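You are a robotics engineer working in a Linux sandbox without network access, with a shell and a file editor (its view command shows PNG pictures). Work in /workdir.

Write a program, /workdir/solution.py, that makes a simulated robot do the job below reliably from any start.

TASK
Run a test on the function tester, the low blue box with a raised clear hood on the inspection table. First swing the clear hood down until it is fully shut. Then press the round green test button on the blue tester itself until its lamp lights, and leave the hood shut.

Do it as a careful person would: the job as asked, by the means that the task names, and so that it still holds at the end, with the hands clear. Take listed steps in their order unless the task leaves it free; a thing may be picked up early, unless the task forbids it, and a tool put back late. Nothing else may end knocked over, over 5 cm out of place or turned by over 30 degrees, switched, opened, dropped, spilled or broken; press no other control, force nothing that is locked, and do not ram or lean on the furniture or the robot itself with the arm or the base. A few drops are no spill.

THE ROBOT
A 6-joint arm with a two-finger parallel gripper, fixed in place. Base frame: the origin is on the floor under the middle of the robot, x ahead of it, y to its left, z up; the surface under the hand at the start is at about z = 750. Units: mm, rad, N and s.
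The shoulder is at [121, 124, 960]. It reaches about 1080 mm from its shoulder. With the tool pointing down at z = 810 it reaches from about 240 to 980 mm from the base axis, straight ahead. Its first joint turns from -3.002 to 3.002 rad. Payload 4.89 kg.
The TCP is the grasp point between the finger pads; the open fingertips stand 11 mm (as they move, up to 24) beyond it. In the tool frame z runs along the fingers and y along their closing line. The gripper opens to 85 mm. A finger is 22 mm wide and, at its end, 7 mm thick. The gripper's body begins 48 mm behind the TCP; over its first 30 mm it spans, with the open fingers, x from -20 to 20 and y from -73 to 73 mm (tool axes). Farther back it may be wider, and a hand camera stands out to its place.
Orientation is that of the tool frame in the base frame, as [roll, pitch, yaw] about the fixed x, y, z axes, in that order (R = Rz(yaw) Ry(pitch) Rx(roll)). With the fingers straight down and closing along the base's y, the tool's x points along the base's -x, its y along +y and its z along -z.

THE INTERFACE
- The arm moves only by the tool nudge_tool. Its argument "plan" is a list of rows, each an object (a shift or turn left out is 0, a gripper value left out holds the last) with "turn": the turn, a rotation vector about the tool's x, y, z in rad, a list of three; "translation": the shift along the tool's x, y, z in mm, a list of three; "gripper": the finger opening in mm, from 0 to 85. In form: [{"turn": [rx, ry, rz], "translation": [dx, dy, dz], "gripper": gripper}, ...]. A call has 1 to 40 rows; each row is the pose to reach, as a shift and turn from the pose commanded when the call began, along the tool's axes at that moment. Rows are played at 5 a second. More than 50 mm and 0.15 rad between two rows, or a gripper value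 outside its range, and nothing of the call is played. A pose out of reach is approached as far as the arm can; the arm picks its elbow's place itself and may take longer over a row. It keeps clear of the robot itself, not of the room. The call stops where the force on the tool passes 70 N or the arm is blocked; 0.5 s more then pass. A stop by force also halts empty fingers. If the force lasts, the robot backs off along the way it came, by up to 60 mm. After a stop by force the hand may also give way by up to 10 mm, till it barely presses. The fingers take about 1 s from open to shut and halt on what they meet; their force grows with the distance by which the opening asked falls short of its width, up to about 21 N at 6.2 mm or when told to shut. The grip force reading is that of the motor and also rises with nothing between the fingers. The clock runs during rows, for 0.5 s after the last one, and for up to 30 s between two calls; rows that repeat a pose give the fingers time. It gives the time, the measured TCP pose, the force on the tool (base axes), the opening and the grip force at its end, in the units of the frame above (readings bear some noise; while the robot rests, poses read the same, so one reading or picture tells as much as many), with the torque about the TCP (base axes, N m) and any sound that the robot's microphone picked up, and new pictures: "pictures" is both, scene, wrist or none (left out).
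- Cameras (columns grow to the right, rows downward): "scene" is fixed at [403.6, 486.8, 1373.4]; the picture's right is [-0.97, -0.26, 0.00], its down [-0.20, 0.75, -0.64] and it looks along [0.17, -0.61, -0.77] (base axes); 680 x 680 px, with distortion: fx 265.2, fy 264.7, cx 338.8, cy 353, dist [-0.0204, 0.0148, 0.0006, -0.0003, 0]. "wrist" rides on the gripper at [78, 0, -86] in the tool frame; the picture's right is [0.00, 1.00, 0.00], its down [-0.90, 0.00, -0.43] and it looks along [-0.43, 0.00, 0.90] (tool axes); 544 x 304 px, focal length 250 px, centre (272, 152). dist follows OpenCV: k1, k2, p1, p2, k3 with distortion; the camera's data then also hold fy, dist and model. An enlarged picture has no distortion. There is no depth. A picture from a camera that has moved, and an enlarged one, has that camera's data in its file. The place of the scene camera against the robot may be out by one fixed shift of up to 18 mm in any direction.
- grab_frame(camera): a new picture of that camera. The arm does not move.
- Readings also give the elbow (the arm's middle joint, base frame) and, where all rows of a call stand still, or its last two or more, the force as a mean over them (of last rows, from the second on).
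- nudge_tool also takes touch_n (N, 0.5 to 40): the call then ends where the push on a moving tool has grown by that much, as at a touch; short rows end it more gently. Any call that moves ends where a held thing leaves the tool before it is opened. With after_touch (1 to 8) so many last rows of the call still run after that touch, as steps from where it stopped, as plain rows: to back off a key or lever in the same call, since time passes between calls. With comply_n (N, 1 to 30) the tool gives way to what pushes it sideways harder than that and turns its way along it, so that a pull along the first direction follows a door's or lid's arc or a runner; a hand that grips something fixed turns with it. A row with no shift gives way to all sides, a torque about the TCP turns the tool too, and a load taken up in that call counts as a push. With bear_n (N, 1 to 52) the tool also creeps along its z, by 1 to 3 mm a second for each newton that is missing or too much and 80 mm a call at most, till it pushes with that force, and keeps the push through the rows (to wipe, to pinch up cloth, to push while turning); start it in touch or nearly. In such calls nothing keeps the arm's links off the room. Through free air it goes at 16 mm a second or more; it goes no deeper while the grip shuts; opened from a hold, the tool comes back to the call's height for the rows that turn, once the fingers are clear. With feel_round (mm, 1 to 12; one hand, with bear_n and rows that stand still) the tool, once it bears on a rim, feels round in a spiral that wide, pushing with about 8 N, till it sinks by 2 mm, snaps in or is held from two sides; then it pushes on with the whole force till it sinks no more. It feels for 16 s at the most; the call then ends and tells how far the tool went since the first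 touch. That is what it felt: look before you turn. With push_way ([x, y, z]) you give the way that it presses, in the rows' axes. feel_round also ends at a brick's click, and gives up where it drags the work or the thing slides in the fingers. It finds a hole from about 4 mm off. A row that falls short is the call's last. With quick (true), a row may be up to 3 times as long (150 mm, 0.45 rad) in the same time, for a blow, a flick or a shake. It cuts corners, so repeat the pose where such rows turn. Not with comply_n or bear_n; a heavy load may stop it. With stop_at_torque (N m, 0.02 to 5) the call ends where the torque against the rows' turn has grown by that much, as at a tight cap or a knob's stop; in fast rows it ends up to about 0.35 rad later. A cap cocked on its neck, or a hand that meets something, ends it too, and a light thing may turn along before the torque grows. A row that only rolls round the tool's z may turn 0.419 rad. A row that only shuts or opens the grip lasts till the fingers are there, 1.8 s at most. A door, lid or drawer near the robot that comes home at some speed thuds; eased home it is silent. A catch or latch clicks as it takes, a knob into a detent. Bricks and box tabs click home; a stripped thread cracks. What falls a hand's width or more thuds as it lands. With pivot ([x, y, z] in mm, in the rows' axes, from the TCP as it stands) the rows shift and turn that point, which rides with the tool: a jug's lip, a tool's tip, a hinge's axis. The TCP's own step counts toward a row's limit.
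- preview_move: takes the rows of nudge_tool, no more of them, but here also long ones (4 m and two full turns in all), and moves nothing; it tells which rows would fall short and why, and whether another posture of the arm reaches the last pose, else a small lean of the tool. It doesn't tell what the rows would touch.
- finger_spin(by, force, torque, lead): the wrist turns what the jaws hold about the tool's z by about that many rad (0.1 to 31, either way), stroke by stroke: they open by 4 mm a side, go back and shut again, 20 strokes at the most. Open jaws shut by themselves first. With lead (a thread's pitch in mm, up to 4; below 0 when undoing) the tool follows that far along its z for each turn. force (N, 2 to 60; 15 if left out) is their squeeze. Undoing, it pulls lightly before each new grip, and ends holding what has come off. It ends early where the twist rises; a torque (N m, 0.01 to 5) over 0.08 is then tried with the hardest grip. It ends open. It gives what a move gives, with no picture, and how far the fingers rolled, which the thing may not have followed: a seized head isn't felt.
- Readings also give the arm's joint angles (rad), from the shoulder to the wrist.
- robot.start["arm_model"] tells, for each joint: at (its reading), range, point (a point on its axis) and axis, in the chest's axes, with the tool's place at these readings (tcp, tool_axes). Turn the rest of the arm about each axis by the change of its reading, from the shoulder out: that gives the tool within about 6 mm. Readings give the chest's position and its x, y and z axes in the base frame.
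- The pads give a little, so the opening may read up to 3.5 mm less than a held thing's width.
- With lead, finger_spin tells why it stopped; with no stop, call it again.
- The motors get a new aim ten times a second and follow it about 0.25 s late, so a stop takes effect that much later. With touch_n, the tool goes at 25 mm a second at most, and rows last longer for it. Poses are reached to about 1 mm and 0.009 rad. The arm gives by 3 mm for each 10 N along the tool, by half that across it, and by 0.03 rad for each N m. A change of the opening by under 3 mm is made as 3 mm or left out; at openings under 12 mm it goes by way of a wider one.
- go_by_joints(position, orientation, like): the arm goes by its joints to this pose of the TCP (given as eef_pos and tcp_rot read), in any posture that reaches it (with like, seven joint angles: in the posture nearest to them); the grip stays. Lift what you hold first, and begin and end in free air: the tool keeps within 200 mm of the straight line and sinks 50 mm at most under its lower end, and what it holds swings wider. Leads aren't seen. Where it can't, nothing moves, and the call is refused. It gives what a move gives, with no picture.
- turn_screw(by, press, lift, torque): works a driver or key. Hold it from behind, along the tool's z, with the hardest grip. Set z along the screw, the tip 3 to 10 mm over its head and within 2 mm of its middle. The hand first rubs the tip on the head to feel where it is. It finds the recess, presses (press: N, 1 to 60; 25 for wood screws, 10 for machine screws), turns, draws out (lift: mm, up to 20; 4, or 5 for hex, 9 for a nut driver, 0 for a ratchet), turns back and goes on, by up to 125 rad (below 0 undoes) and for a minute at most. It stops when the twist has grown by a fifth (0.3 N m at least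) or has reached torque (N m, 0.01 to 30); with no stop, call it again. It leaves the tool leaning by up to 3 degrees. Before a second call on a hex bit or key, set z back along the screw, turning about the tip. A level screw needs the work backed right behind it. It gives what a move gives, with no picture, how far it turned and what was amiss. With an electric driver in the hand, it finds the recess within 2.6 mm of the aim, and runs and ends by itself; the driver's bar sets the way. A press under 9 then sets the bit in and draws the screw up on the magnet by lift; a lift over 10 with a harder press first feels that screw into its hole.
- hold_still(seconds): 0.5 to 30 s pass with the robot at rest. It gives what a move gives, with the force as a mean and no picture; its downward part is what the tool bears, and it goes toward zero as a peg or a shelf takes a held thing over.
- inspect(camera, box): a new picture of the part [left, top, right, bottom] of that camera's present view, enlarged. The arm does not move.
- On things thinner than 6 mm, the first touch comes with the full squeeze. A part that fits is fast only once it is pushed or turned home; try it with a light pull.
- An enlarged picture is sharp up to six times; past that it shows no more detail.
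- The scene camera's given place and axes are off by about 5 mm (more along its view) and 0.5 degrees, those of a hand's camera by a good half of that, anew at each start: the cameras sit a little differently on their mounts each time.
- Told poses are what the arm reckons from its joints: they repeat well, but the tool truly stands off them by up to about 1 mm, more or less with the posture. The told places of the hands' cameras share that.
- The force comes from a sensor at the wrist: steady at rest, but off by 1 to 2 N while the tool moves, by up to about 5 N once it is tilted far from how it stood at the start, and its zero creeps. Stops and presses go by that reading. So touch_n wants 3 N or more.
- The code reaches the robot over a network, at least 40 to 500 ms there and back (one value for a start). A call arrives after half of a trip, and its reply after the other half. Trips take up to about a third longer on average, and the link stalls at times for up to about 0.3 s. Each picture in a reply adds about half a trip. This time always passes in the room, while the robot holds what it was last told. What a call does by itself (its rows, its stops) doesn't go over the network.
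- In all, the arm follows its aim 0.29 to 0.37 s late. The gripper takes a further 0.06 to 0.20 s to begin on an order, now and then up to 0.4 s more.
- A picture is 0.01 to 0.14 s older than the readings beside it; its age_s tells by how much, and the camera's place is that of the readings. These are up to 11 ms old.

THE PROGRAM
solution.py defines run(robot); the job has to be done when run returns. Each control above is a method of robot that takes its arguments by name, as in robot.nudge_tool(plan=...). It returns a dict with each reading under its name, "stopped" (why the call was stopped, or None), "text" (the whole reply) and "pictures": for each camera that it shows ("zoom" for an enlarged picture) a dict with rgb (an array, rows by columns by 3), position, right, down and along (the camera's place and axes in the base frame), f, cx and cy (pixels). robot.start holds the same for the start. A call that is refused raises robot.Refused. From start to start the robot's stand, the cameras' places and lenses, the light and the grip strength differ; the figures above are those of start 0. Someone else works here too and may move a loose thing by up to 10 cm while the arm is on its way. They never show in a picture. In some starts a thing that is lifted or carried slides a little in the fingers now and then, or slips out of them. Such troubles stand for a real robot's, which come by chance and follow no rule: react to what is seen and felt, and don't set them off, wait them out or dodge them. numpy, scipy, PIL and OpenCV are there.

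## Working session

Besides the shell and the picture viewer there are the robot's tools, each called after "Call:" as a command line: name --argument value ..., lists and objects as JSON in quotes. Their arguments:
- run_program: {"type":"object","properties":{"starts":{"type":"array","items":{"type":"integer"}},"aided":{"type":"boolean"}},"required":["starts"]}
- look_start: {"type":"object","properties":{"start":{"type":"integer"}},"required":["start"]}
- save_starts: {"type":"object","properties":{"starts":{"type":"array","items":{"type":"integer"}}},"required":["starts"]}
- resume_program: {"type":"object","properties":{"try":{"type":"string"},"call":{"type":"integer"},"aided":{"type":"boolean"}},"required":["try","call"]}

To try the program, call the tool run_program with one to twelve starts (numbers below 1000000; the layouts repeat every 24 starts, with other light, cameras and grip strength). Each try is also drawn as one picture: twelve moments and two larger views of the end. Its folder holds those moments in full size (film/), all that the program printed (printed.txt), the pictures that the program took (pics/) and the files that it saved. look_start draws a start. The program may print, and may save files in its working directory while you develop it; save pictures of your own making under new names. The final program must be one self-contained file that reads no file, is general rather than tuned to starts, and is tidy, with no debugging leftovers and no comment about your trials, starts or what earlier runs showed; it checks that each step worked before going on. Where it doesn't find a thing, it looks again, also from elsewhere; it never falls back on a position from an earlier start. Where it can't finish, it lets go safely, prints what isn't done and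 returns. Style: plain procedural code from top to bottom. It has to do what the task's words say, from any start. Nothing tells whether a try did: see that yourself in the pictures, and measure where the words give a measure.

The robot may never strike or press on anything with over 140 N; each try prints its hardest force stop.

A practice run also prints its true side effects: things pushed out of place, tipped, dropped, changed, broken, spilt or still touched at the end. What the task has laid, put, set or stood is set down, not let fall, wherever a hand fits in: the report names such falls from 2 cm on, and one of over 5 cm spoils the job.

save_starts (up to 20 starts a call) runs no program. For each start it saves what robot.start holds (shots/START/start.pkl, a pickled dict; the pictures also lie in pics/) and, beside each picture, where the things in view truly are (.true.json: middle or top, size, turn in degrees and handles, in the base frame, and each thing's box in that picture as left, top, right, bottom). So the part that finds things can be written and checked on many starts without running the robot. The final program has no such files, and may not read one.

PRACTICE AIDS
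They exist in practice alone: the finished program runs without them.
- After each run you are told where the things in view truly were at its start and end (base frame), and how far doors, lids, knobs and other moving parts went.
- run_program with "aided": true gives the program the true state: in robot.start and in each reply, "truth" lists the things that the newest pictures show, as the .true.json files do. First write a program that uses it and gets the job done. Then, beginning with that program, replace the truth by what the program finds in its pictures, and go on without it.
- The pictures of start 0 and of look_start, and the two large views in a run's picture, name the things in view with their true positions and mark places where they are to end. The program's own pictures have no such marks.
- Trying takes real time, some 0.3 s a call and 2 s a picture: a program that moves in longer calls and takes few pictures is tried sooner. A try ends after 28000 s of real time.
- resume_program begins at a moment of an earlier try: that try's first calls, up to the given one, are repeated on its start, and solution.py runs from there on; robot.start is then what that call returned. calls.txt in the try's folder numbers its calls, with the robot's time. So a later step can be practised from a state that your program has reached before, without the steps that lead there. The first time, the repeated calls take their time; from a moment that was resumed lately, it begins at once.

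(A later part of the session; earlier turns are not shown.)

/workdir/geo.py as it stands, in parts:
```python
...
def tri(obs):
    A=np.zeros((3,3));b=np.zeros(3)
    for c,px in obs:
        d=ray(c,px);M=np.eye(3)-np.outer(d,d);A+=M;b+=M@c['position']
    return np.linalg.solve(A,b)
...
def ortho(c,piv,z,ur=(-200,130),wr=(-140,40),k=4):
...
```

View /workdir/my/v.png

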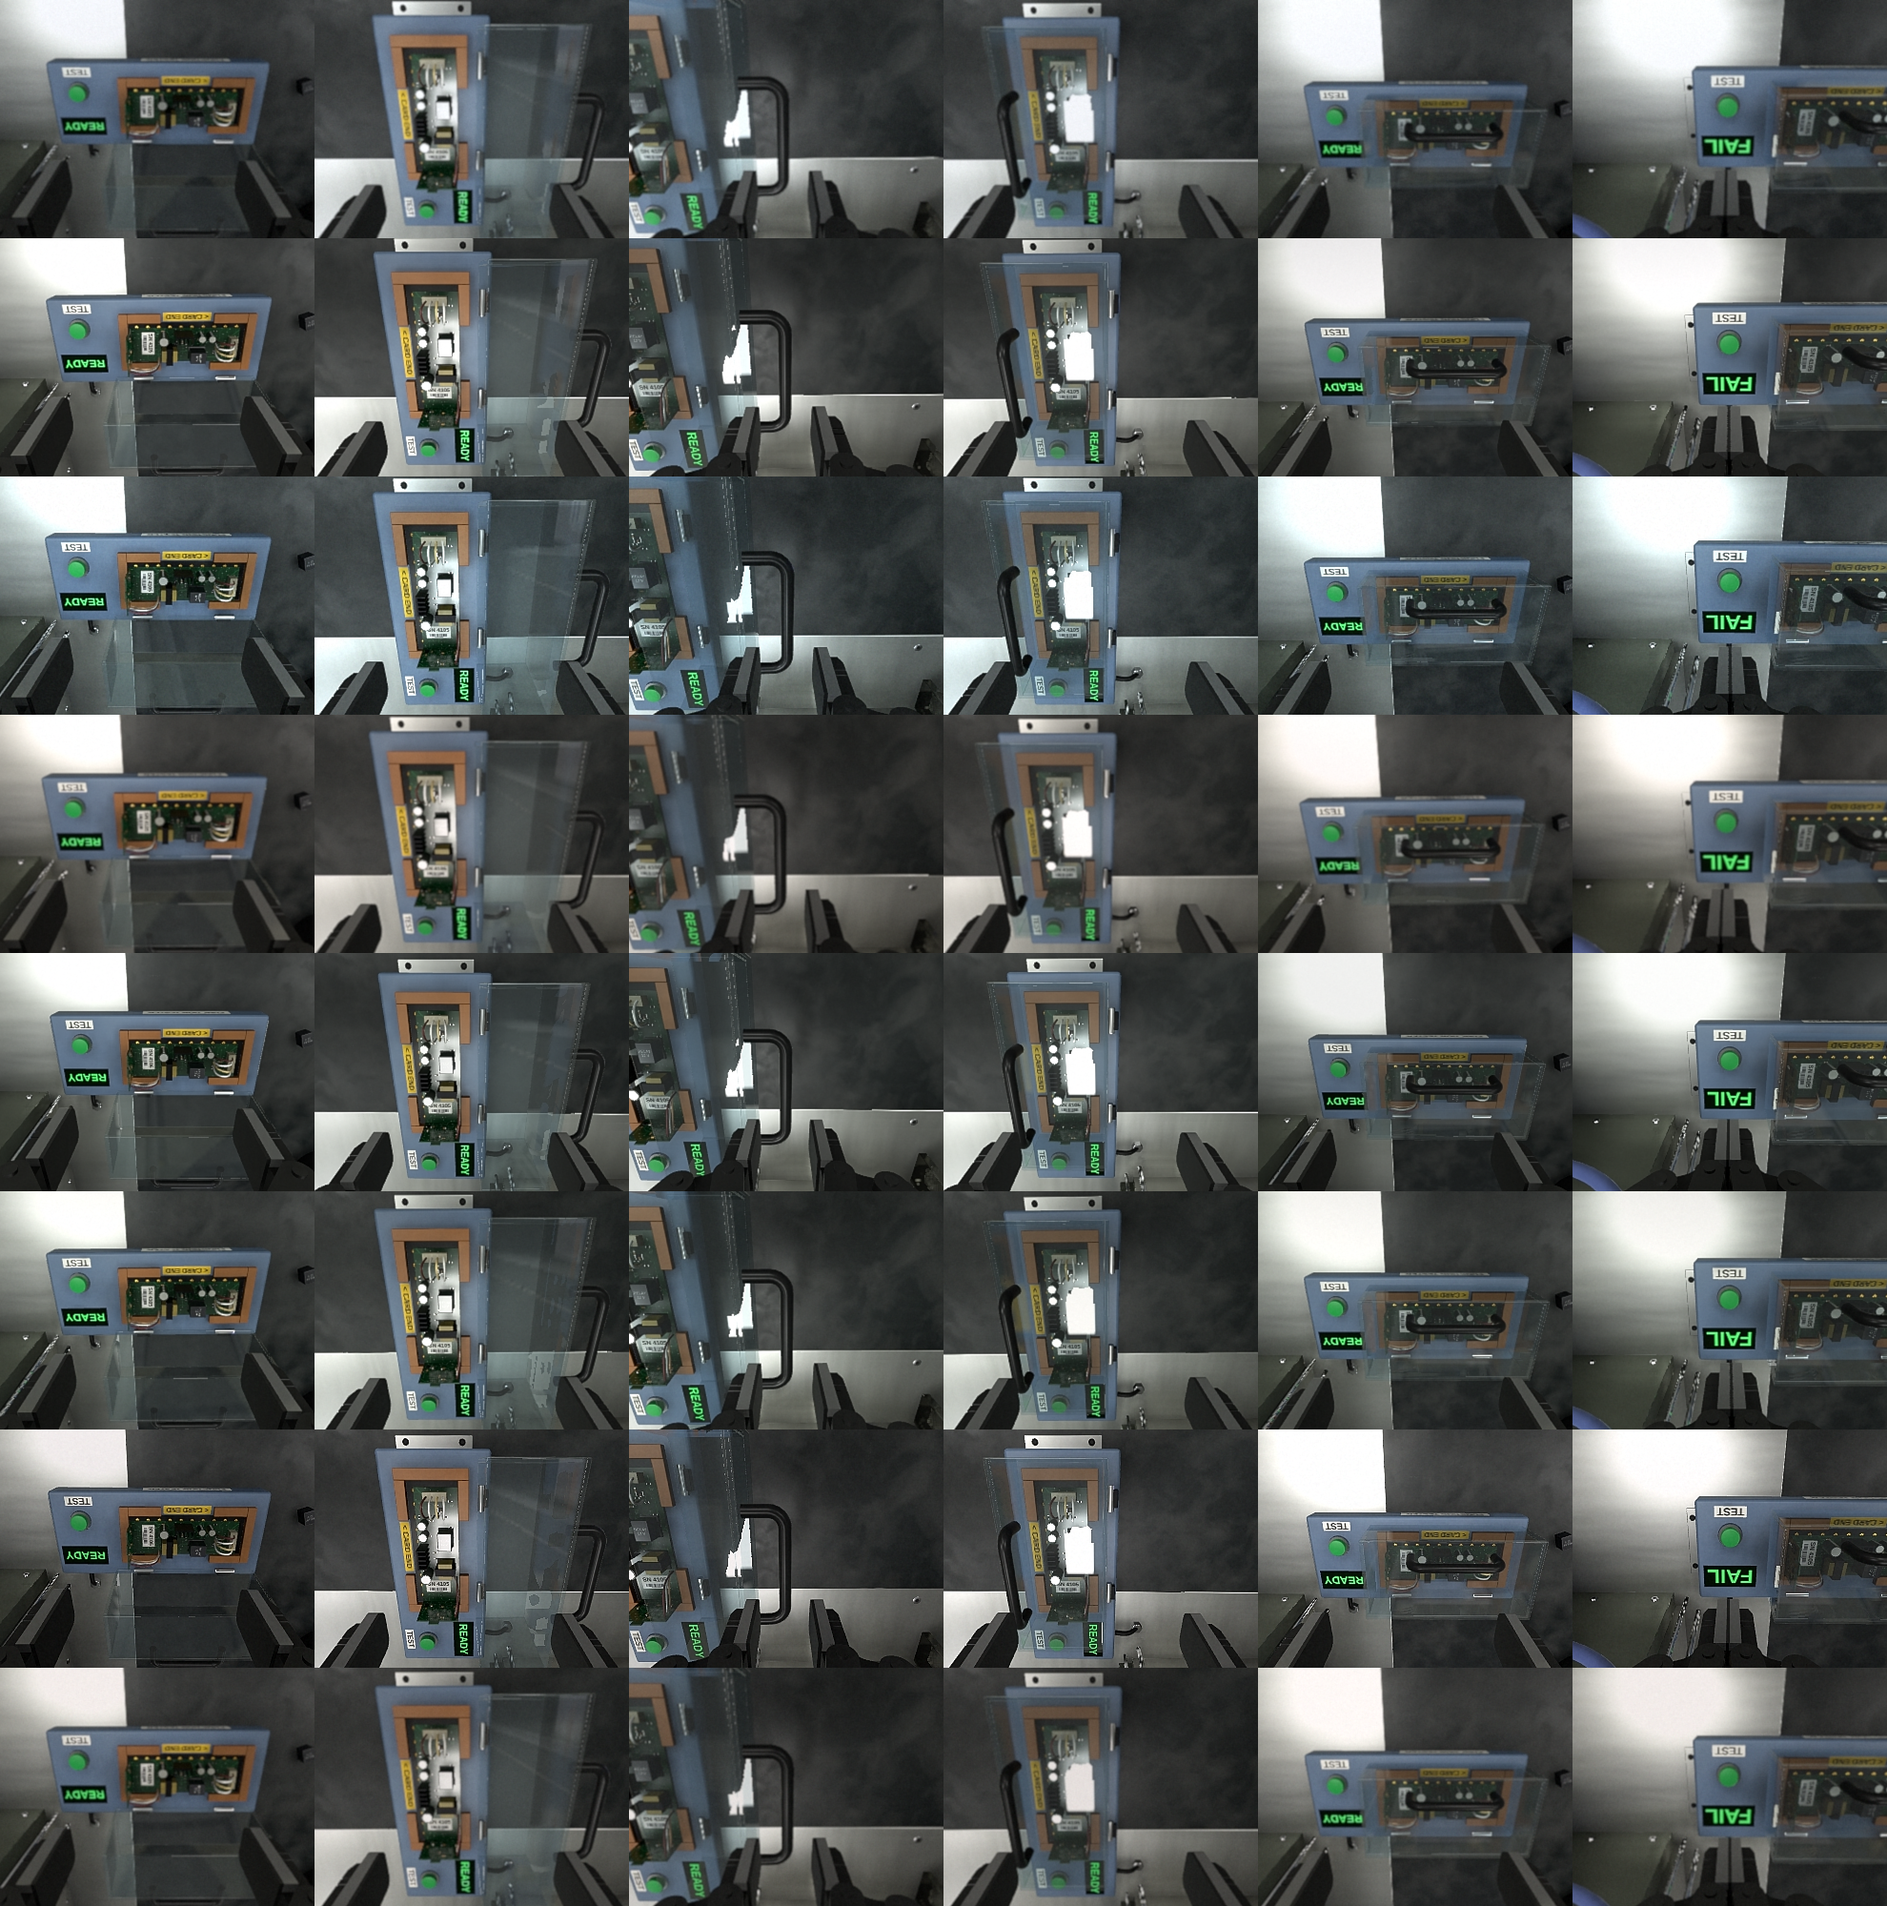

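```bash
cd /workdir && cat > vis.py <<'EOF'
import cv2, numpy as np
from scipy.optimize import least_squares
from scipy.spatial.transform import Rotation
UP=np.array([0,0,1.])
GREY, BLUE, ORANGE, YELLOW = (90, 90, 90), (88, 108, 138), (135, 92, 60), (185, 155, 50)
WHITE, GREEN, DARK = (215, 215, 215), (50, 150, 75), (25, 35, 28)
TOP_PARTS = [(BLUE, -181, 106, -112, 8), (ORANGE, -90, 90, -94, -14), (BLUE, -35, 35, -94, -14),
             (DARK, -78, 78, -82, -26), (YELLOW, -32, 32, -94.5, -83.5), (WHITE, -162, -126, -106, -94),
             (DARK, -176, -112, -36, -7), ((45,120,60), -172, -116, -27.5, -15.5)]
BUTTON=np.array([-144.5,-73,12])
def yaw_axes(y): return Rotation.from_rotvec([0,0,y]).as_matrix()
def place(t,p):
    c,s=np.cos(t[3]),np.sin(t[3])
    return t[:3]+np.asarray(p,float)@np.array([[-s,c,0],[c,s,0],[0,0,1]])
def project(pic,points):
    d=points-pic['position']
    depth=np.maximum(d@pic['along'],1.0)
    x,y=np.clip(d@pic['right']/depth,-3,3),np.clip(d@pic['down']/depth,-3,3)
    k1,k2,p1,p2,k3=pic.get('dist',np.zeros(5))
    r2=x*x+y*y;g=1+r2*(k1+r2*(k2+r2*k3))
    x,y=x*g+2*p1*x*y+p2*(r2+2*x*x),y*g+p1*(r2+2*y*y)+2*p2*x*y
    return np.stack([pic['f']*x+pic['cx'],pic.get('fy',pic['f'])*y+pic['cy']],-1)
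def sample(pic,points):
    m=(project(pic,points)-.5).astype(np.float32)
    return cv2.remap(pic['rgb'].astype(np.float32),m,None,cv2.INTER_LINEAR,borderValue=GREY)
def grid(c,half,step):
    u,w=[c[i]+step*np.arange(-round(half[i]/step),round(half[i]/step)+1) for i in (0,1)]
    u,w=np.meshgrid(u,w)
    return np.stack([u,w,np.full_like(u,c[2])],-1)
def paint(points):
    u,w=points[...,0],points[...,1]
    im=np.full(points.shape,GREY,np.float32)
    for col,u0,u1,w0,w1 in TOP_PARTS:
        im[(u>=u0)&(u<=u1)&(w>=w0)&(w<=w1)]=col
    im[np.hypot(u-BUTTON[0],w-BUTTON[1])<=11]=GREEN
    return im
def tint(im):
    l=np.log(im+25)
    return l-l.mean(-1,keepdims=True)
MID=np.array([-38,-52,0.])
def coarse(pic,all=False):
    step=5
    model=cv2.GaussianBlur(tint(paint(grid(MID,(170,85),step))),(0,0),1)
    c=np.array([450,0,786.])
    g=grid(c,(900,900),step)
    top=cv2.GaussianBlur(tint(sample(pic,g)),(0,0),0.7)
    res=[]
    loc=grid((0,0,0),(900,900),step)
    for yaw in np.radians(np.arange(-180,180,5)+1.3):
        t=np.append(c,yaw)
        P=place(t,loc)
        m=((P[...,:2]-g[0,0,:2])/step).astype(np.float32)
        v=cv2.remap(top,m,None,cv2.INTER_LINEAR)
        s=cv2.matchTemplate(v,model,cv2.TM_CCOEFF_NORMED)
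        gain=cv2.matchTemplate(v,model,cv2.TM_CCOEFF)/((model-model.mean((0,1)))**2).sum()
        s[gain<.25]=0
        _,best,_,(j,i)=cv2.minMaxLoc(s)
        mid=P[i+model.shape[0]//2,j+model.shape[1]//2]
        res.append((best,np.append(place(np.append(mid,yaw),-MID),yaw),gain[i,j]))
    res.sort(key=lambda x:-x[0])
    return res
EOF
cat > t1.py <<'EOF'
from vis import *
import pickle,json,time
for s in range(32):
    d=pickle.load(open(f'shots/{s}/start.pkl','rb'))
    th=[t for n in ('scene','wrist') for t in json.load(open(f'shots/{s}/pics/000_{n}.true.json'))['things'] if t['name']=='tester hood'][0]
    piv=np.array(th['pivot'])
    line=f"{s:2d} {piv} {th['axis'][0]} {th['now']} {np.round(d['eef_pos'])}"
    for n in ('scene','wrist'):
        t0=time.time();r=coarse(d['pictures'][n])
        false=[x[0] for x in r if np.linalg.norm(x[1][:2]-piv[:2])>60 or abs(np.degrees(x[1][3])-45)>25]
        line+=f" | {r[0][0]:.2f} g{r[0][2]:.2f} e{np.round(r[0][1][:2]-piv[:2])} {np.degrees(r[0][1][3]):.0f} f{false[0]:.2f}"
    print(line,f"{time.time()-t0:.1f}s")
EOF
python3 t1.py
```

```text
 0 [631. 398. 791.] -0.71 92.0 [ 553.  -92. 1120.] | 0.79 g0.73 e[11. 10.] 46 f0.34 | 0.67 g0.71 e[-3.  2.] 46 f0.33 2.4s
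 1 [631. 469. 791.] -0.71 92.0 [ 294.  404. 1074.] | 0.66 g0.76 e[-9. 12.] 41 f0.36 | 0.74 g0.89 e[2. 2.] 46 f0.38 2.3s
 2 [667. 433. 791.] -0.71 92.0 [ 530.  182. 1109.] | 0.64 g0.70 e[9. 4.] 46 f0.37 | 0.80 g0.96 e[-1. -0.] 46 f0.39 2.6s
 3 [631. 398. 791.] -0.71 92.0 [ 368.  432. 1161.] | 0.60 g0.67 e[14. 20.] 46 f0.36 | 0.78 g0.87 e[ 0. -1.] 46 f0.38 2.8s
 4 [631. 469. 791.] -0.71 92.0 [ 330.  295. 1096.] | 0.64 g0.76 e[-2. 12.] 46 f0.36 | 0.72 g0.86 e[2. 2.] 46 f0.34 2.6s
 5 [667. 434. 791.] -0.71 92.0 [ 552.  -96. 1140.] | 0.64 g0.79 e[-5. 23.] 46 f0.37 | 0.66 g0.70 e[-1. -1.] 46 f0.35 2.5s
 6 [631. 398. 791.] -0.71 92.0 [ 543. -141. 1174.] | 0.62 g0.70 e[-7. 13.] 46 f0.36 | 0.69 g0.74 e[ 0. -1.] 46 f0.34 2.7s
 7 [631. 469. 791.] -0.71 92.0 [ 421.  370. 1167.] | 0.54 g0.59 e[12. 48.] 46 f0.35 | 0.81 g0.95 e[2. 2.] 46 f0.37 2.5s
 8 [667. 433. 791.] -0.71 92.0 [ 181.  530. 1173.] | 0.65 g0.70 e[-5. 17.] 46 f0.37 | 0.68 g0.80 e[ 2. -4.] 46 f0.41 2.6s
 9 [631. 398. 791.] -0.71 92.0 [ 165.  494. 1135.] | 0.79 g0.65 e[ 0. -1.] 46 f0.36 | 0.68 g0.83 e[ 4. -5.] 46 f0.42 2.3s
10 [631. 469. 791.] -0.71 92.0 [ 521.  254. 1090.] | 0.59 g0.63 e[19. 20.] 46 f0.35 | 0.82 g0.97 e[2. 2.] 46 f0.39 2.7s
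11 [667. 433. 791.] -0.71 92.0 [ 258.  460. 1153.] | 0.60 g0.65 e[-1.  7.] 46 f0.37 | 0.71 g0.89 e[ 2. -4.] 46 f0.40 2.7s
12 [631. 398. 791.] -0.71 92.0 [ 559.  -42. 1090.] | 0.57 g0.61 e[18.  7.] 41 f0.37 | 0.70 g0.76 e[0. 6.] 46 f0.33 2.5s
13 [631. 469. 791.] -0.71 92.0 [ 311.  419. 1125.] | 0.63 g0.75 e[ 9. 16.] 46 f0.37 | 0.71 g0.82 e[ 2. -5.] 46 f0.37 2.4s
14 [667. 434. 791.] -0.71 92.0 [ 552. -162. 1135.] | 0.65 g0.73 e[-5.  9.] 46 f0.36 | 0.55 g0.51 e[9. 8.] 41 f0.35 2.6s
15 [631. 398. 791.] -0.71 92.0 [ 550.  178. 1143.] | 0.60 g0.69 e[ 7. 34.] 46 f0.38 | 0.86 g1.00 e[0. 6.] 46 f0.39 2.7s
16 [631. 469. 791.] -0.71 92.0 [ 178.  575. 1084.] | 0.61 g0.70 e[ 5. 27.] 46 f0.36 | 0.59 g0.66 e[2. 2.] 46 f0.46 2.6s
17 [667. 433. 791.] -0.71 92.0 [ 554.  242. 1090.] | 0.60 g0.71 e[16. 39.] 46 f0.36 | 0.83 g0.98 e[2. 3.] 46 f0.39 2.4s
18 [631. 469. 791.] -0.71 92.0 [ 619.  178. 1085.] | 0.77 g0.65 e[-9.  5.] 46 f0.32 | 0.83 g0.99 e[2. 2.] 46 f0.40 2.4s
19 [667. 433. 791.] -0.71 92.0 [ 494.  341. 1128.] | 0.62 g0.76 e[12. 21.] 46 f0.37 | 0.82 g0.93 e[-1. -0.] 46 f0.38 2.5s
20 [667. 433. 791.] -0.71 92.0 [ 152.  515. 1178.] | 0.61 g0.68 e[19. 50.] 46 f0.36 | 0.68 g0.88 e[13.  0.] 46 f0.41 2.4s
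21 [667. 433. 791.] -0.71 92.0 [ 189.  469. 1092.] | 0.59 g0.72 e[37. 33.] 46 f0.37 | 0.54 g0.61 e[ 8. -5.] 41 f0.45 2.3s
22 [667. 434. 791.] -0.71 92.0 [ 515.   38. 1135.] | 0.66 g0.80 e[ 6. 13.] 46 f0.36 | 0.78 g0.93 e[-1. -1.] 46 f0.41 2.7s
23 [667. 433. 791.] -0.71 92.0 [ 494.  183. 1165.] | 0.55 g0.59 e[ 1. 53.] 46 f0.36 | 0.80 g0.96 e[ 2. 10.] 46 f0.40 2.4s
24 [631. 398. 791.] -0.71 92.0 [ 549.  152. 1144.] | 0.61 g0.71 e[ 3. 23.] 46 f0.37 | 0.83 g0.99 e[0. 6.] 46 f0.39 2.5s
25 [631. 469. 791.] -0.71 92.0 [ 273.  449. 1119.] | 0.59 g0.67 e[ 9. 23.] 46 f0.36 | 0.72 g0.83 e[ 2. -5.] 46 f0.39 2.4s
26 [667. 433. 791.] -0.71 92.0 [ 519.  210. 1174.] | 0.58 g0.66 e[ 9. 25.] 46 f0.35 | 0.83 g0.98 e[ 6. -0.] 46 f0.40 2.6s
27 [631. 398. 791.] -0.71 92.0 [ 478.  288. 1173.] | 0.65 g0.78 e[-6. 19.] 41 f0.36 | 0.84 g0.92 e[4. 2.] 46 f0.39 2.3s
28 [631. 469. 791.] -0.71 92.0 [ 249.  416. 1118.] | 0.61 g0.70 e[-2. 12.] 46 f0.35 | 0.74 g0.92 e[2. 2.] 46 f0.40 2.5s
29 [667. 433. 791.] -0.71 92.0 [ 166.  442. 1081.] | 0.60 g0.72 e[12. 21.] 46 f0.36 | 0.48 g0.47 e[ 8. -5.] 41 f0.42 2.3s
30 [631. 398. 791.] -0.71 92.0 [ 328.  368. 1146.] | 0.63 g0.71 e[ 7. 20.] 46 f0.36 | 0.77 g0.91 e[ 7. -1.] 46 f0.38 2.4s
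31 [631. 469. 791.] -0.71 92.0 [ 157.  419. 1075.] | 0.55 g0.58 e[24. 28.] 41 f0.36 | 0.54 g0.58 e[  0. -13.] 41 f0.44 2.1s
```

```bash
cd /workdir && cat >> vis.py <<'EOF'

MARKS=[((-144,-100,0),(23,9),.5),((-144,-21.5,0),(35,18),.5),((-144.5,-73,8),(16,16),0),((0,-89,0),(40,9),.2),((78,-54,5),(20,47),0),((-70,-88,5),(28,12),0),((62,-88,5),(36,12),0)]
def look(im,k):
    l=np.log(im+25)
    return l-(1-k)*l.mean(-1,keepdims=True)
def marks(pic,t,reach=12,MARKS=MARKS):
    out=[]
    step=.5
    for n,(c,half,k) in enumerate(MARKS):
        model=cv2.GaussianBlur(look(paint(grid(c,half,step)),k),(0,0),2)
        g=grid(c,np.add(half,reach),step)
        seen=look(sample(pic,place(t,g)),k)
        s=cv2.matchTemplate(seen,model,cv2.TM_CCOEFF_NORMED)
        _,best,_,(j,i)=cv2.minMaxLoc(s)
        p=g[i+model.shape[0]//2,j+model.shape[1]//2]
        out.append((n,best,project(pic,place(t,p)),p-c))
    return out
def remount(pic,m):
    A=np.column_stack([pic['right'],pic['down'],pic['along']])
    B=A@Rotation.from_rotvec(m[3:]).as_matrix()
    return dict(pic,position=pic['position']+A@m[:3],right=B[:,0],down=B[:,1],along=B[:,2])
EOF
cat > t2.py <<'EOF'
from vis import *
import pickle
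np.set_printoptions(precision=2,suppress=True,linewidth=200)
S=[2,3,4,5,6,7,8,10]
obs=[];T=[]
PV={398:(631.3,398.05),469:(631.3,468.75),433:(666.65,433.4),434:(666.65,433.5)}
for si,s in enumerate(S):
    piv,v=pickle.load(open(f'runs/006_start{s}/views.pkl','rb'))
    t=np.array([*PV[int(piv[1])],786,np.pi/4]);T.append(t)
    for k in (1,2,3):
        pic=v[k-1]['pictures']['wrist']
        m=marks(pic,t)
        print(s,k,' '.join(f"{b:.2f}{d[:2]}" for n,b,px,d in m))
        obs+=[(si,pic,n,px) for n,b,px,d in m]
N=len(MARKS)
def res(x,pr=True):
    L=x[:3*N].reshape(-1,3);M=x[3*N:].reshape(-1,6)
    r=[project(remount(p,M[si]),place(T[si],L[n]))-px for si,p,n,px in obs]
    return np.concatenate([np.ravel(r)/.4,(M/[2,2,2,.004,.004,.004]).ravel()])
x0=np.concatenate([np.ravel([m[0] for m in MARKS]),np.zeros(6*len(S))])
f=least_squares(res,x0,loss='soft_l1',x_scale='jac')
print(f.x[:3*N].reshape(-1,3));print(f.x[3*N:].reshape(-1,6)*[1,1,1,57,57,57])
r=f.fun[:2*len(obs)].reshape(len(S),3,N,2)*.4
print(r.mean(0).reshape(3,-1));print(r.std(0).reshape(3,-1))
EOF
python3 t2.py
```

```text
2 1 0.90[-4.  0.] 0.82[-4.  2.] 0.92[-3.5  0.5] 0.93[-2.5  0. ] 0.91[-2.   1.5] 0.89[-3.  1.] 0.87[-3.5  0.5]
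2 2 0.83[-3.5  0. ] 0.82[-3.5  1.5] 0.89[-3.5  0.5] 0.96[-2.5  0. ] 0.93[-2.   1.5] 0.95[-3.  1.] 0.92[-3.   0.5]
2 3 0.92[-2. -2.] 0.78[-2.  -0.5] 0.89[-2. -2.] 0.93[-1.5 -2. ] 0.96[-0.5 -1. ] 0.94[-2. -2.] 0.95[-0.5 -1.5]
3 1 0.80[-3. -1.] 0.81[-2.5  1. ] 0.92[-2.  -0.5] 0.92[-0.5 -1.5] 0.90[1. 0.] 0.91[-1.5 -0.5] 0.87[-0.5 -1.5]
3 2 0.63[-3.5 -1. ] 0.80[-2.5  1.5] 0.88[-3.  0.] 0.94[-0.5 -1.5] 0.91[1.5 0. ] 0.96[-2.  -0.5] 0.92[-0.5 -1. ]
3 3 0.84[-1.5 -0.5] 0.78[-0.5  1.5] 0.88[-1.  -0.5] 0.92[ 0.5 -1. ] 0.94[2.5 0. ] 0.91[-0.5 -0.5] 0.94[ 2. -1.]
4 1 0.71[-1.  -1.5] 0.81[-1.  1.] 0.91[-1.  -0.5] 0.92[ 1.5 -1.5] 0.90[3.  0.5] 0.90[ 0.5 -0.5] 0.87[ 1.5 -1. ]
4 2 0.56[-1.5 -1.5] 0.79[-1.5  1. ] 0.86[-1.5 -0.5] 0.93[ 1.5 -1. ] 0.90[3.  0.5] 0.96[-0.5 -0.5] 0.92[ 1.5 -1. ]
4 3 0.76[-1.5 -2. ] 0.79[-1.   0.5] 0.85[-0.5 -1.5] 0.92[ 1. -2.] 0.94[3. 0.] 0.91[-0.5 -1.5] 0.94[ 3. -1.]
5 1 0.89[-7.  2.] 0.81[-6.5  4.5] 0.92[-6.5  3. ] 0.93[-4.   2.5] 0.90[-3.  4.] 0.90[-5.5  3.5] 0.86[-4.5  2.5]
5 2 0.82[-6.5  2.5] 0.82[-6.5  5. ] 0.89[-7.   3.5] 0.96[-4.   2.5] 0.92[-2.5  4. ] 0.95[-5.5  3. ] 0.91[-4.  3.]
5 3 0.90[-3.5 -5. ] 0.80[-3.5 -2.5] 0.88[-4.  -4.5] 0.93[-2.  -4.5] 0.94[-0.5 -3. ] 0.92[-3.5 -4.5] 0.95[-0.5 -4. ]
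6 1 0.76[2. 1.] 0.82[2.5 0.5] 0.93[3.  0.5] 0.92[0.  0.5] 0.92[-1.  1.] 0.91[1.5 1.5] 0.89[-1.5  0.5]
6 2 0.62[2.5 1. ] 0.80[2.5 0.5] 0.90[3.  0.5] 0.93[0.  0.5] 0.93[-1.5  1. ] 0.97[1.5 1.5] 0.94[-1.5  1. ]
6 3 0.83[5.  3.5] 0.80[4.5 3. ] 0.89[5.  2.5] 0.91[1.5 2.5] 0.97[0. 3.] 0.91[3.5 3. ] 0.94[0.5 3. ]
7 1 0.77[-2.5  2. ] 0.82[-2.   4.5] 0.92[-2.   2.5] 0.92[-0.5  2. ] 0.90[0.5 3. ] 0.91[-1.5  2.5] 0.88[-1.   1.5]
7 2 0.67[-2.   2.5] 0.81[-1.5  4.5] 0.88[-1.5  3. ] 0.94[0. 2.] 0.92[1.  3.5] 0.96[-1.5  3. ] 0.92[-0.5  2.5]
7 3 0.84[-4.  1.] 0.81[-3.  3.] 0.87[-3.5  1. ] 0.93[-2.5  0.5] 0.95[-0.5  2. ] 0.91[-3.  1.] 0.95[-1.  1.]
8 1 0.53[0.  0.5] 0.80[-0.5  2. ] 0.92[0.5 0.5] 0.91[0.5 1.5] 0.91[1.  2.5] 0.92[0.  1.5] 0.91[0. 1.]
8 2 0.42[0.  0.5] 0.79[-0.5  2. ] 0.89[0. 1.] 0.94[0.5 1. ] 0.92[1.  2.5] 0.96[0.  1.5] 0.93[0.  1.5]
8 3 0.58[-1.  -1.5] 0.79[-1.5  0. ] 0.85[-0.5 -2. ] 0.90[-0.5 -1.5] 0.95[0.5 0. ] 0.89[-0.5 -1.5] 0.95[ 0.5 -0.5]
10 1 0.87[-2.5  2.5] 0.81[-2.5  5. ] 0.92[-2.  3.] 0.93[-1.  3.] 0.90[0.  4.5] 0.91[-1.5  3.5] 0.87[-1.5  2.5]
10 2 0.82[-1.5  2. ] 0.83[-1.5  4. ] 0.89[-1.5  2.5] 0.96[-0.5  2. ] 0.92[0.5 3.5] 0.95[-1.  3.] 0.92[-0.5  2.5]
10 3 0.90[-2.5  0.5] 0.81[-2.5  2. ] 0.89[-3.   0.5] 0.94[-2.  0.] 0.95[-0.5  1.5] 0.92[-2.5  0.5] 0.95[-0.5  0.5]
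[[-145.27  -99.68   -0.64]
 [-144.99  -19.32   -0.45]
 [-145.21  -72.26    7.9 ]
 [   0.19  -88.75    0.62]
 [  79.09  -52.43    5.18]
 [ -70.33  -87.04    5.48]
 [  62.59  -87.36    3.35]]
[[ 1.49  1.17 -0.37  0.23  0.22  0.08]
 [ 1.04  0.9   2.72 -0.   -0.02  0.21]
 [ 0.14  1.06  3.71  0.05 -0.08 -0.07]
 [ 3.28 -3.06  1.35 -0.13  0.25  0.01]
 [-0.21 -0.23 -7.56 -0.27 -0.07 -0.11]
 [-0.56 -1.98  0.08 -0.03  0.17  0.21]
 [ 0.13 -0.14 -0.61  0.07 -0.   -0.25]
 [-0.35 -1.33 -0.66  0.1   0.19  0.03]]
[[ 0.01 -0.03  0.01 -0.04 -0.12  0.06 -0.02  0.08  0.06  0.01 -0.09  0.02  0.24 -0.07]
 [-0.09  0.05 -0.02  0.05  0.12 -0.1  -0.08  0.04 -0.07 -0.01  0.08 -0.06 -0.05 -0.04]
 [ 0.05 -0.02  0.13 -0.02  0.3   0.02 -0.06 -0.13  0.17 -0.13  0.28  0.04  0.44  0.11]]
[[0.35 0.29 0.24 0.26 0.35 0.26 0.24 0.27 0.16 0.23 0.32 0.28 0.23 0.14]
 [0.28 0.23 0.18 0.27 0.35 0.22 0.15 0.14 0.14 0.18 0.3  0.16 0.23 0.18]
 [0.68 0.34 0.65 0.26 0.72 0.25 0.89 0.5  0.94 0.57 0.77 0.48 0.85 0.55]]
```

```bash
cd /workdir && python3 - <<'EOF'
s=open('vis.py').read()
a=s.index('TOP_PARTS');b=s.index('def yaw_axes')
s=s[:a]+'''TOP_PARTS = [(BLUE, -182, 107, -112, 9), (ORANGE, -90.5, 90.5, -93, -12), (BLUE, -35, 35, -93, -12),
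             (DARK, -79, 79, -81, -24), (YELLOW, -32, 32, -94.5, -83.5), (WHITE, -163, -127, -106, -94),
             (DARK, -177, -113, -34, -5), ((45,120,60), -173, -117, -25.5, -13.5)]
BUTTON=np.array([-145,-72.5,12])
'''+s[b:]
a=s.index('MARKS=');b=s.index('def look')
s=s[:a]+'''MARKS=[((-145,-100,0),(23,9),.2),((-145,-19.5,0),(35,18),.2),((-145,-72.5,8),(16,16),.2),((0,-89,0),(40,9),.2),((78,-52.5,5),(20,47),.2),((-70,-87,5),(28,12),.2),((62,-87,5),(36,12),.2)]
'''+s[b:]
open('vis.py','w').write(s)
EOF
cat > t3.py <<'EOF'
from vis import *
import pickle
np.set_printoptions(precision=2,suppress=True,linewidth=200)
S=[2,3,4,5,6,7,8,10]
PV={398:(631.3,398.05),469:(631.3,468.75),433:(666.65,433.4),434:(666.65,433.5)}
for s in S:
    piv,v=pickle.load(open(f'runs/006_start{s}/views.pkl','rb'))
    t=np.array([*PV[int(piv[1])],786,np.pi/4])
    M={k:(v[k-1]['pictures']['wrist'],marks(v[k-1]['pictures']['wrist'],t)) for k in (1,2,3)}
    print(s,np.min([[m[1] for m in M[k][1]] for k in M],0))
    for ks in [(1,),(1,3),(2,3),(1,2,3)]:
        obs=[(M[k][0],n,px) for k in ks for n,b,px,d in M[k][1]]
        def res(x):
            r=[project(remount(p,x[4:]),place(x[:4],MARKS[n][0]))-px for p,n,px in obs]
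            return np.concatenate([np.ravel(r)/.5,x[4:]/[2,2,4,.004,.004,.004]])
        f=least_squares(res,np.r_[t,np.zeros(6)],loss='soft_l1',x_scale='jac',f_scale=2)
        print('   ',ks,(f.x[:4]-t)*[1,1,1,57],f.x[4:]*[1,1,1,57,57,57],np.abs(f.fun[:-6]).max()*.5)
EOF
python3 t3.py
```

```text
2 [0.9  0.71 0.85 0.93 0.84 0.88 0.88]
    (1,) [ 1.68 -2.01  0.12  0.04] [ 0.   -0.    0.    0.01  0.03  0.01] 0.5116424327874824
    (1, 3) [ 0.18 -0.86  0.38  0.06] [ 1.35 -0.23 -0.42 -0.02  0.11  0.  ] 0.4983370408969563
    (2, 3) [ 0.11 -0.95 -0.29  0.05] [ 1.47 -0.49  0.1  -0.01  0.07 -0.01] 0.4267900791021475
    (1, 2, 3) [ 0.15 -0.86  0.14  0.05] [ 1.32 -0.34 -0.28 -0.01  0.11  0.01] 0.5300502985269304
3 [0.78 0.71 0.82 0.92 0.83 0.87 0.87]
    (1,) [-1.23 -2.12  2.09  0.26] [-0.   -0.    0.    0.   -0.01 -0.  ] 0.5178928247133285
    (1, 3) [-0.24 -0.14  1.07  0.26] [ 0.28  1.14  2.19 -0.04  0.06  0.01] 0.6489017181849022
    (2, 3) [-0.12  0.18  1.73  0.27] [ 0.62  1.12  1.8  -0.07  0.04  0.01] 0.6165802952847912
    (1, 2, 3) [-0.17 -0.12  0.11  0.27] [ 0.6   0.74  3.18 -0.04  0.01 -0.  ] 0.6111862167053914
4 [0.75 0.7  0.8  0.92 0.82 0.87 0.87]
    (1,) [-2.38 -1.16  2.89  0.05] [-0.    0.   -0.    0.01 -0.03 -0.01] 0.30023540009347016
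    (1, 3) [-1.57  0.05  2.21 -0.01] [-0.07  0.78  1.48 -0.01  0.04  0.02] 0.6156556229485659
    (2, 3) [-1.38  0.56  2.78  0.02] [ 0.41  0.71  1.13 -0.03  0.03  0.01] 0.6345923454547915
    (1, 2, 3) [-1.47  0.09  0.18  0.03] [ 0.44  0.08  3.48  0.01 -0.04 -0.01] 0.6535236251388312
5 [0.89 0.75 0.84 0.93 0.83 0.89 0.87]
    (1,) [ 4.42 -2.27  2.82  0.01] [-0.   -0.    0.   -0.02  0.01  0.  ] 0.45060121768528916
    (1, 3) [0.2  0.47 3.53 0.11] [ 3.97 -0.69 -1.29 -0.05  0.15 -0.04] 0.4150082540926405
    (2, 3) [0.14 1.08 2.61 0.15] [ 4.37 -1.46 -0.3  -0.05  0.14 -0.04] 0.720587623483965
    (1, 2, 3) [ 0.18  0.55 -0.13  0.14] [ 4.   -2.36  2.28 -0.06  0.14 -0.04] 0.7009069148920446
6 [0.78 0.75 0.83 0.91 0.84 0.86 0.89]
    (1,) [ 0.95  2.42 -7.19  0.06] [-0.    0.   -0.   -0.01 -0.01 -0.  ] 0.25060377774535425
    (1, 3) [-0.58  1.23 -6.15  0.1 ] [ 0.44 -1.08 -2.05  0.01 -0.04 -0.03] 0.7444924141631475
    (2, 3) [-0.48  0.05 -6.39  0.07] [-0.17 -0.71 -1.02 -0.04 -0.09 -0.03] 0.7379557862942079
    (1, 2, 3) [-0.5   1.16 -0.25  0.09] [ 0.41  0.95 -6.9  -0.08 -0.05 -0.04] 0.7331232856825523
7 [0.8  0.76 0.82 0.92 0.83 0.87 0.87]
    (1,) [0.9  0.13 1.69 0.28] [ 0.   -0.   -0.    0.02 -0.02 -0.01] 0.5000947543746292
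    (1, 3) [0.8  0.03 1.85 0.25] [-0.09  0.02  0.03  0.05  0.    0.  ] 0.7086219000229619
    (2, 3) [0.61 0.74 2.15 0.22] [ 0.41 -0.5  -0.44  0.04 -0.03 -0.01] 0.6936914794151221
    (1, 2, 3) [ 0.7   0.1  -1.38  0.22] [-0.18 -1.34  2.81  0.07  0.01  0.02] 0.6940873208126277
8 [0.62 0.75 0.8  0.9  0.83 0.83 0.9 ]
    (1,) [ 0.56  0.7  -1.11 -0.11] [ 0.   -0.   -0.    0.01 -0.05 -0.03] 0.6167846548449347
    (1, 3) [-1.63  0.31  0.11 -0.08] [ 0.82 -0.57 -1.08  0.13  0.01 -0.02] 0.8829417536472022
    (2, 3) [-1.54  0.46 -0.12 -0.09] [ 0.96 -0.85 -0.61  0.1   0.   -0.01] 0.8873103244066272
    (1, 2, 3) [-1.59  0.33 -0.87 -0.07] [ 1.13 -0.89 -0.14  0.14 -0.04 -0.04] 0.8983346449498413
10 [0.9  0.76 0.85 0.93 0.83 0.89 0.88]
    (1,) [2.23 0.65 0.85 0.1 ] [-0.   -0.    0.    0.   -0.03 -0.01] 0.5306885011931399
    (1, 3) [0.75 0.74 1.47 0.07] [ 0.73 -0.49 -0.95  0.03  0.04 -0.01] 0.7406120814230519
    (2, 3) [0.38 0.6  1.   0.06] [ 0.53 -0.69 -0.62  0.05  0.01 -0.  ] 0.7355304475166236
    (1, 2, 3) [0.52 0.74 1.68 0.06] [ 0.25 -0.42 -1.29  0.05  0.1   0.02] 0.869893136462565
```

```bash
cd /workdir && cat >> vis.py <<'EOF'

HINGE=np.array([0,0,5.]); BAR=np.array([0,-84.5,99.])
def on_hood(p,a):
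    return HINGE+Rotation.from_euler('x',-a,degrees=True).apply(p)
def handle_score(pic,t,a):
    out=[]
    for p,q,n in (((-35,0,0),(35,0,0),36),((-45,0,-26),(-45,0,-10),9),((45,0,-26),(45,0,-10),9)):
        rod=place(t,on_hood(BAR+np.linspace(p,q,n),a))
        across=np.cross(rod[-1]-rod[0],rod[0]-pic['position']);across/=np.linalg.norm(across)
        L=np.log(sample(pic,rod[:,None]+np.array([-7,-3,3,7])[:,None]*across).mean(-1)+10)
        out.append(np.minimum(L[:,0]-L[:,1],L[:,3]-L[:,2]))
    return np.tanh(np.concatenate(out)/.4).mean()
def word(pic,t,m=0):
    im=sample(pic,place(t,grid((-145,-19.5,0),(28+m,10+m),.5)))
    return cv2.GaussianBlur(im[...,1]-im[...,2]*.5-im[...,0]*.5,(0,0),1)
EOF
cat > t4.py <<'EOF'
from vis import *
import pickle
np.set_printoptions(precision=2,suppress=True,linewidth=200)
S=[2,3,4,5,6,7,8,10]
PV={398:(631.3,398.05),469:(631.3,468.75),433:(666.65,433.4),434:(666.65,433.5)}
A=np.arange(-6,105,.5)
for s in S:
    piv,v=pickle.load(open(f'runs/006_start{s}/views.pkl','rb'))
    t=np.array([*PV[int(piv[1])],786,np.pi/4])
    P=lambda k:v[k-1]['pictures']['wrist']
    obs=[(P(k),n,px) for k in (1,2,3) for n,b,px,d in marks(P(k),t)]
    def res(x):
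        r=[project(remount(p,x[4:]),place(x[:4],MARKS[n][0]))-px for p,n,px in obs]
        return np.concatenate([np.ravel(r)/.5,x[4:]/[2,2,4,.004,.004,.004]])
    x=least_squares(res,np.r_[t,np.zeros(6)],loss='soft_l1',x_scale='jac',f_scale=2).x
    line=f'{s:2d}'
    sc={k:np.array([handle_score(remount(P(k),x[4:]),x[:4],a) for a in A]) for k in (1,2,3,4,10,11,12,13)}
    for ks in [(1,),(2,),(3,),(4,),(2,3),(10,),(11,),(12,),(13,),(11,12)]:
        c=np.mean([sc[k] for k in ks],0);i=c.argmax()
        line+=f" |{ks} {A[i]:.1f} {c[i]:.2f}/{c[abs(A-A[i])>10].max():.2f}"
    print(line.replace(',)',')'))
    w=lambda k,m=0:word(remount(P(k),x[4:]),x[:4],m)
    print('   word',[round(float(cv2.matchTemplate(w(a,2),w(b),cv2.TM_CCOEFF_NORMED).max()),2) for a,b in ((13,12),(13,1),(13,2),(13,16),(12,16))],w(13).std(),w(16).std(),w(12).std())
EOF
python3 t4.py
```

```text
 2 |(1) 95.0 0.14/0.07 |(2) 57.5 0.09/0.07 |(3) 93.5 0.57/0.01 |(4) 91.5 0.91/0.15 |(2, 3) 93.5 0.28/0.04 |(10) -0.5 0.97/0.01 |(11) -1.0 0.67/0.04 |(12) 0.0 0.64/0.09 |(13) 0.5 0.33/0.01 |(11, 12) -0.5 0.63/-0.05
   word [0.98, 0.98, 0.96, 0.37, 0.37] 25.4356 29.753878 27.111088
 3 |(1) 28.0 0.29/0.12 |(2) 81.0 0.02/0.01 |(3) 93.5 0.61/0.21 |(4) 92.0 0.88/0.08 |(2, 3) 93.5 0.30/0.10 |(10) 0.0 0.97/0.05 |(11) -0.5 0.67/0.03 |(12) 0.0 0.56/0.06 |(13) 0.5 0.38/0.03 |(11, 12) -0.5 0.60/-0.03
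   word [0.97, 0.96, 0.97, 0.26, 0.24] 35.151253 35.838146 31.432852
 4 |(1) 102.0 0.07/0.03 |(2) 31.5 0.12/0.02 |(3) 94.0 0.60/0.21 |(4) 92.0 0.91/0.13 |(2, 3) 94.0 0.30/0.11 |(10) 0.0 0.97/-0.03 |(11) -0.5 0.68/0.02 |(12) -0.5 0.61/0.27 |(13) 0.5 0.40/0.04 |(11, 12) -0.5 0.65/-0.05
   word [0.96, 0.95, 0.96, 0.28, 0.29] 34.175 34.74578 31.908657
 5 |(1) 16.5 0.08/0.07 |(2) -1.5 0.04/0.04 |(3) 94.0 0.50/0.05 |(4) 92.5 0.83/0.18 |(2, 3) 94.0 0.25/0.00 |(10) 0.0 0.97/0.09 |(11) 0.0 0.68/0.04 |(12) 0.0 0.66/0.18 |(13) 0.5 0.32/0.06 |(11, 12) 0.0 0.67/-0.00
   word [0.95, 0.97, 0.99, 0.3, 0.27] 31.384172 32.15938 26.483845
 6 |(1) 102.0 0.11/0.11 |(2) 39.0 0.05/0.02 |(3) 93.5 0.60/0.15 |(4) 91.5 0.91/0.11 |(2, 3) 94.0 0.27/-0.01 |(10) 0.0 0.96/0.07 |(11) -1.5 0.67/0.05 |(12) 0.5 0.61/0.27 |(13) 0.5 0.41/0.01 |(11, 12) -0.5 0.61/0.11
   word [0.98, 0.94, 0.98, 0.23, 0.22] 33.60993 36.19591 28.535545
 7 |(1) 28.0 0.16/0.03 |(2) 32.0 0.14/0.04 |(3) 94.0 0.58/0.21 |(4) 92.5 0.82/0.11 |(2, 3) 94.0 0.28/0.09 |(10) 0.0 0.96/-0.05 |(11) 0.0 0.69/0.06 |(12) 0.5 0.63/0.13 |(13) 0.5 0.37/0.01 |(11, 12) 0.5 0.62/-0.05
   word [0.96, 0.97, 0.98, 0.18, 0.25] 35.888714 37.33514 33.108208
 8 |(1) 29.0 0.24/0.23 |(2) 56.5 0.10/0.00 |(3) 94.5 0.63/-0.01 |(4) 92.0 0.91/0.08 |(2, 3) 94.5 0.32/-0.01 |(10) 0.5 0.97/-0.00 |(11) -0.5 0.71/0.00 |(12) 0.5 0.60/0.18 |(13) 0.5 0.37/-0.00 |(11, 12) 0.5 0.61/-0.04
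   word [0.97, 0.98, 0.97, 0.21, 0.23] 31.406101 36.311802 27.995432
10 |(1) 28.5 0.08/0.04 |(2) -1.5 0.03/0.02 |(3) 93.0 0.55/0.13 |(4) 92.0 0.89/0.10 |(2, 3) 93.0 0.27/0.06 |(10) -0.5 0.96/0.07 |(11) -1.0 0.64/0.06 |(12) 0.0 0.63/0.19 |(13) 0.0 0.31/0.02 |(11, 12) -0.5 0.62/0.04
   word [0.97, 0.97, 0.98, 0.27, 0.32] 31.127401 31.100336 28.332226
```

```bash
cd /workdir && python3 -c "
from geo import *
from PIL import Image
v=pickle.load(open('runs/003_start0/views.pkl','rb'))
piv=np.array([631.3,398.1,786])
c=lambda k:v[k-1]['pictures']['wrist']
f=lambda p:np.round([-(p-piv)@U,(p-piv)@W,p[2]-786])
print('post foot',f(tri([(c(21),(56,140)),(c(22),(46,117)),(c(1),(34,109)),(c(20),(252,134))])))
print('hose top',f(tri([(c(1),(48,246)),(c(20),(322,254))])))
Image.fromarray(np.hstack([ortho(c(k),piv,750,ur=(-450,150),wr=(-300,200),k=1) for k in (21,20)])).resize((1800,750)).save('my/o.png')
"
```

```text
post foot [134. -96. 203.]
hose top [220.  33. 152.]
```

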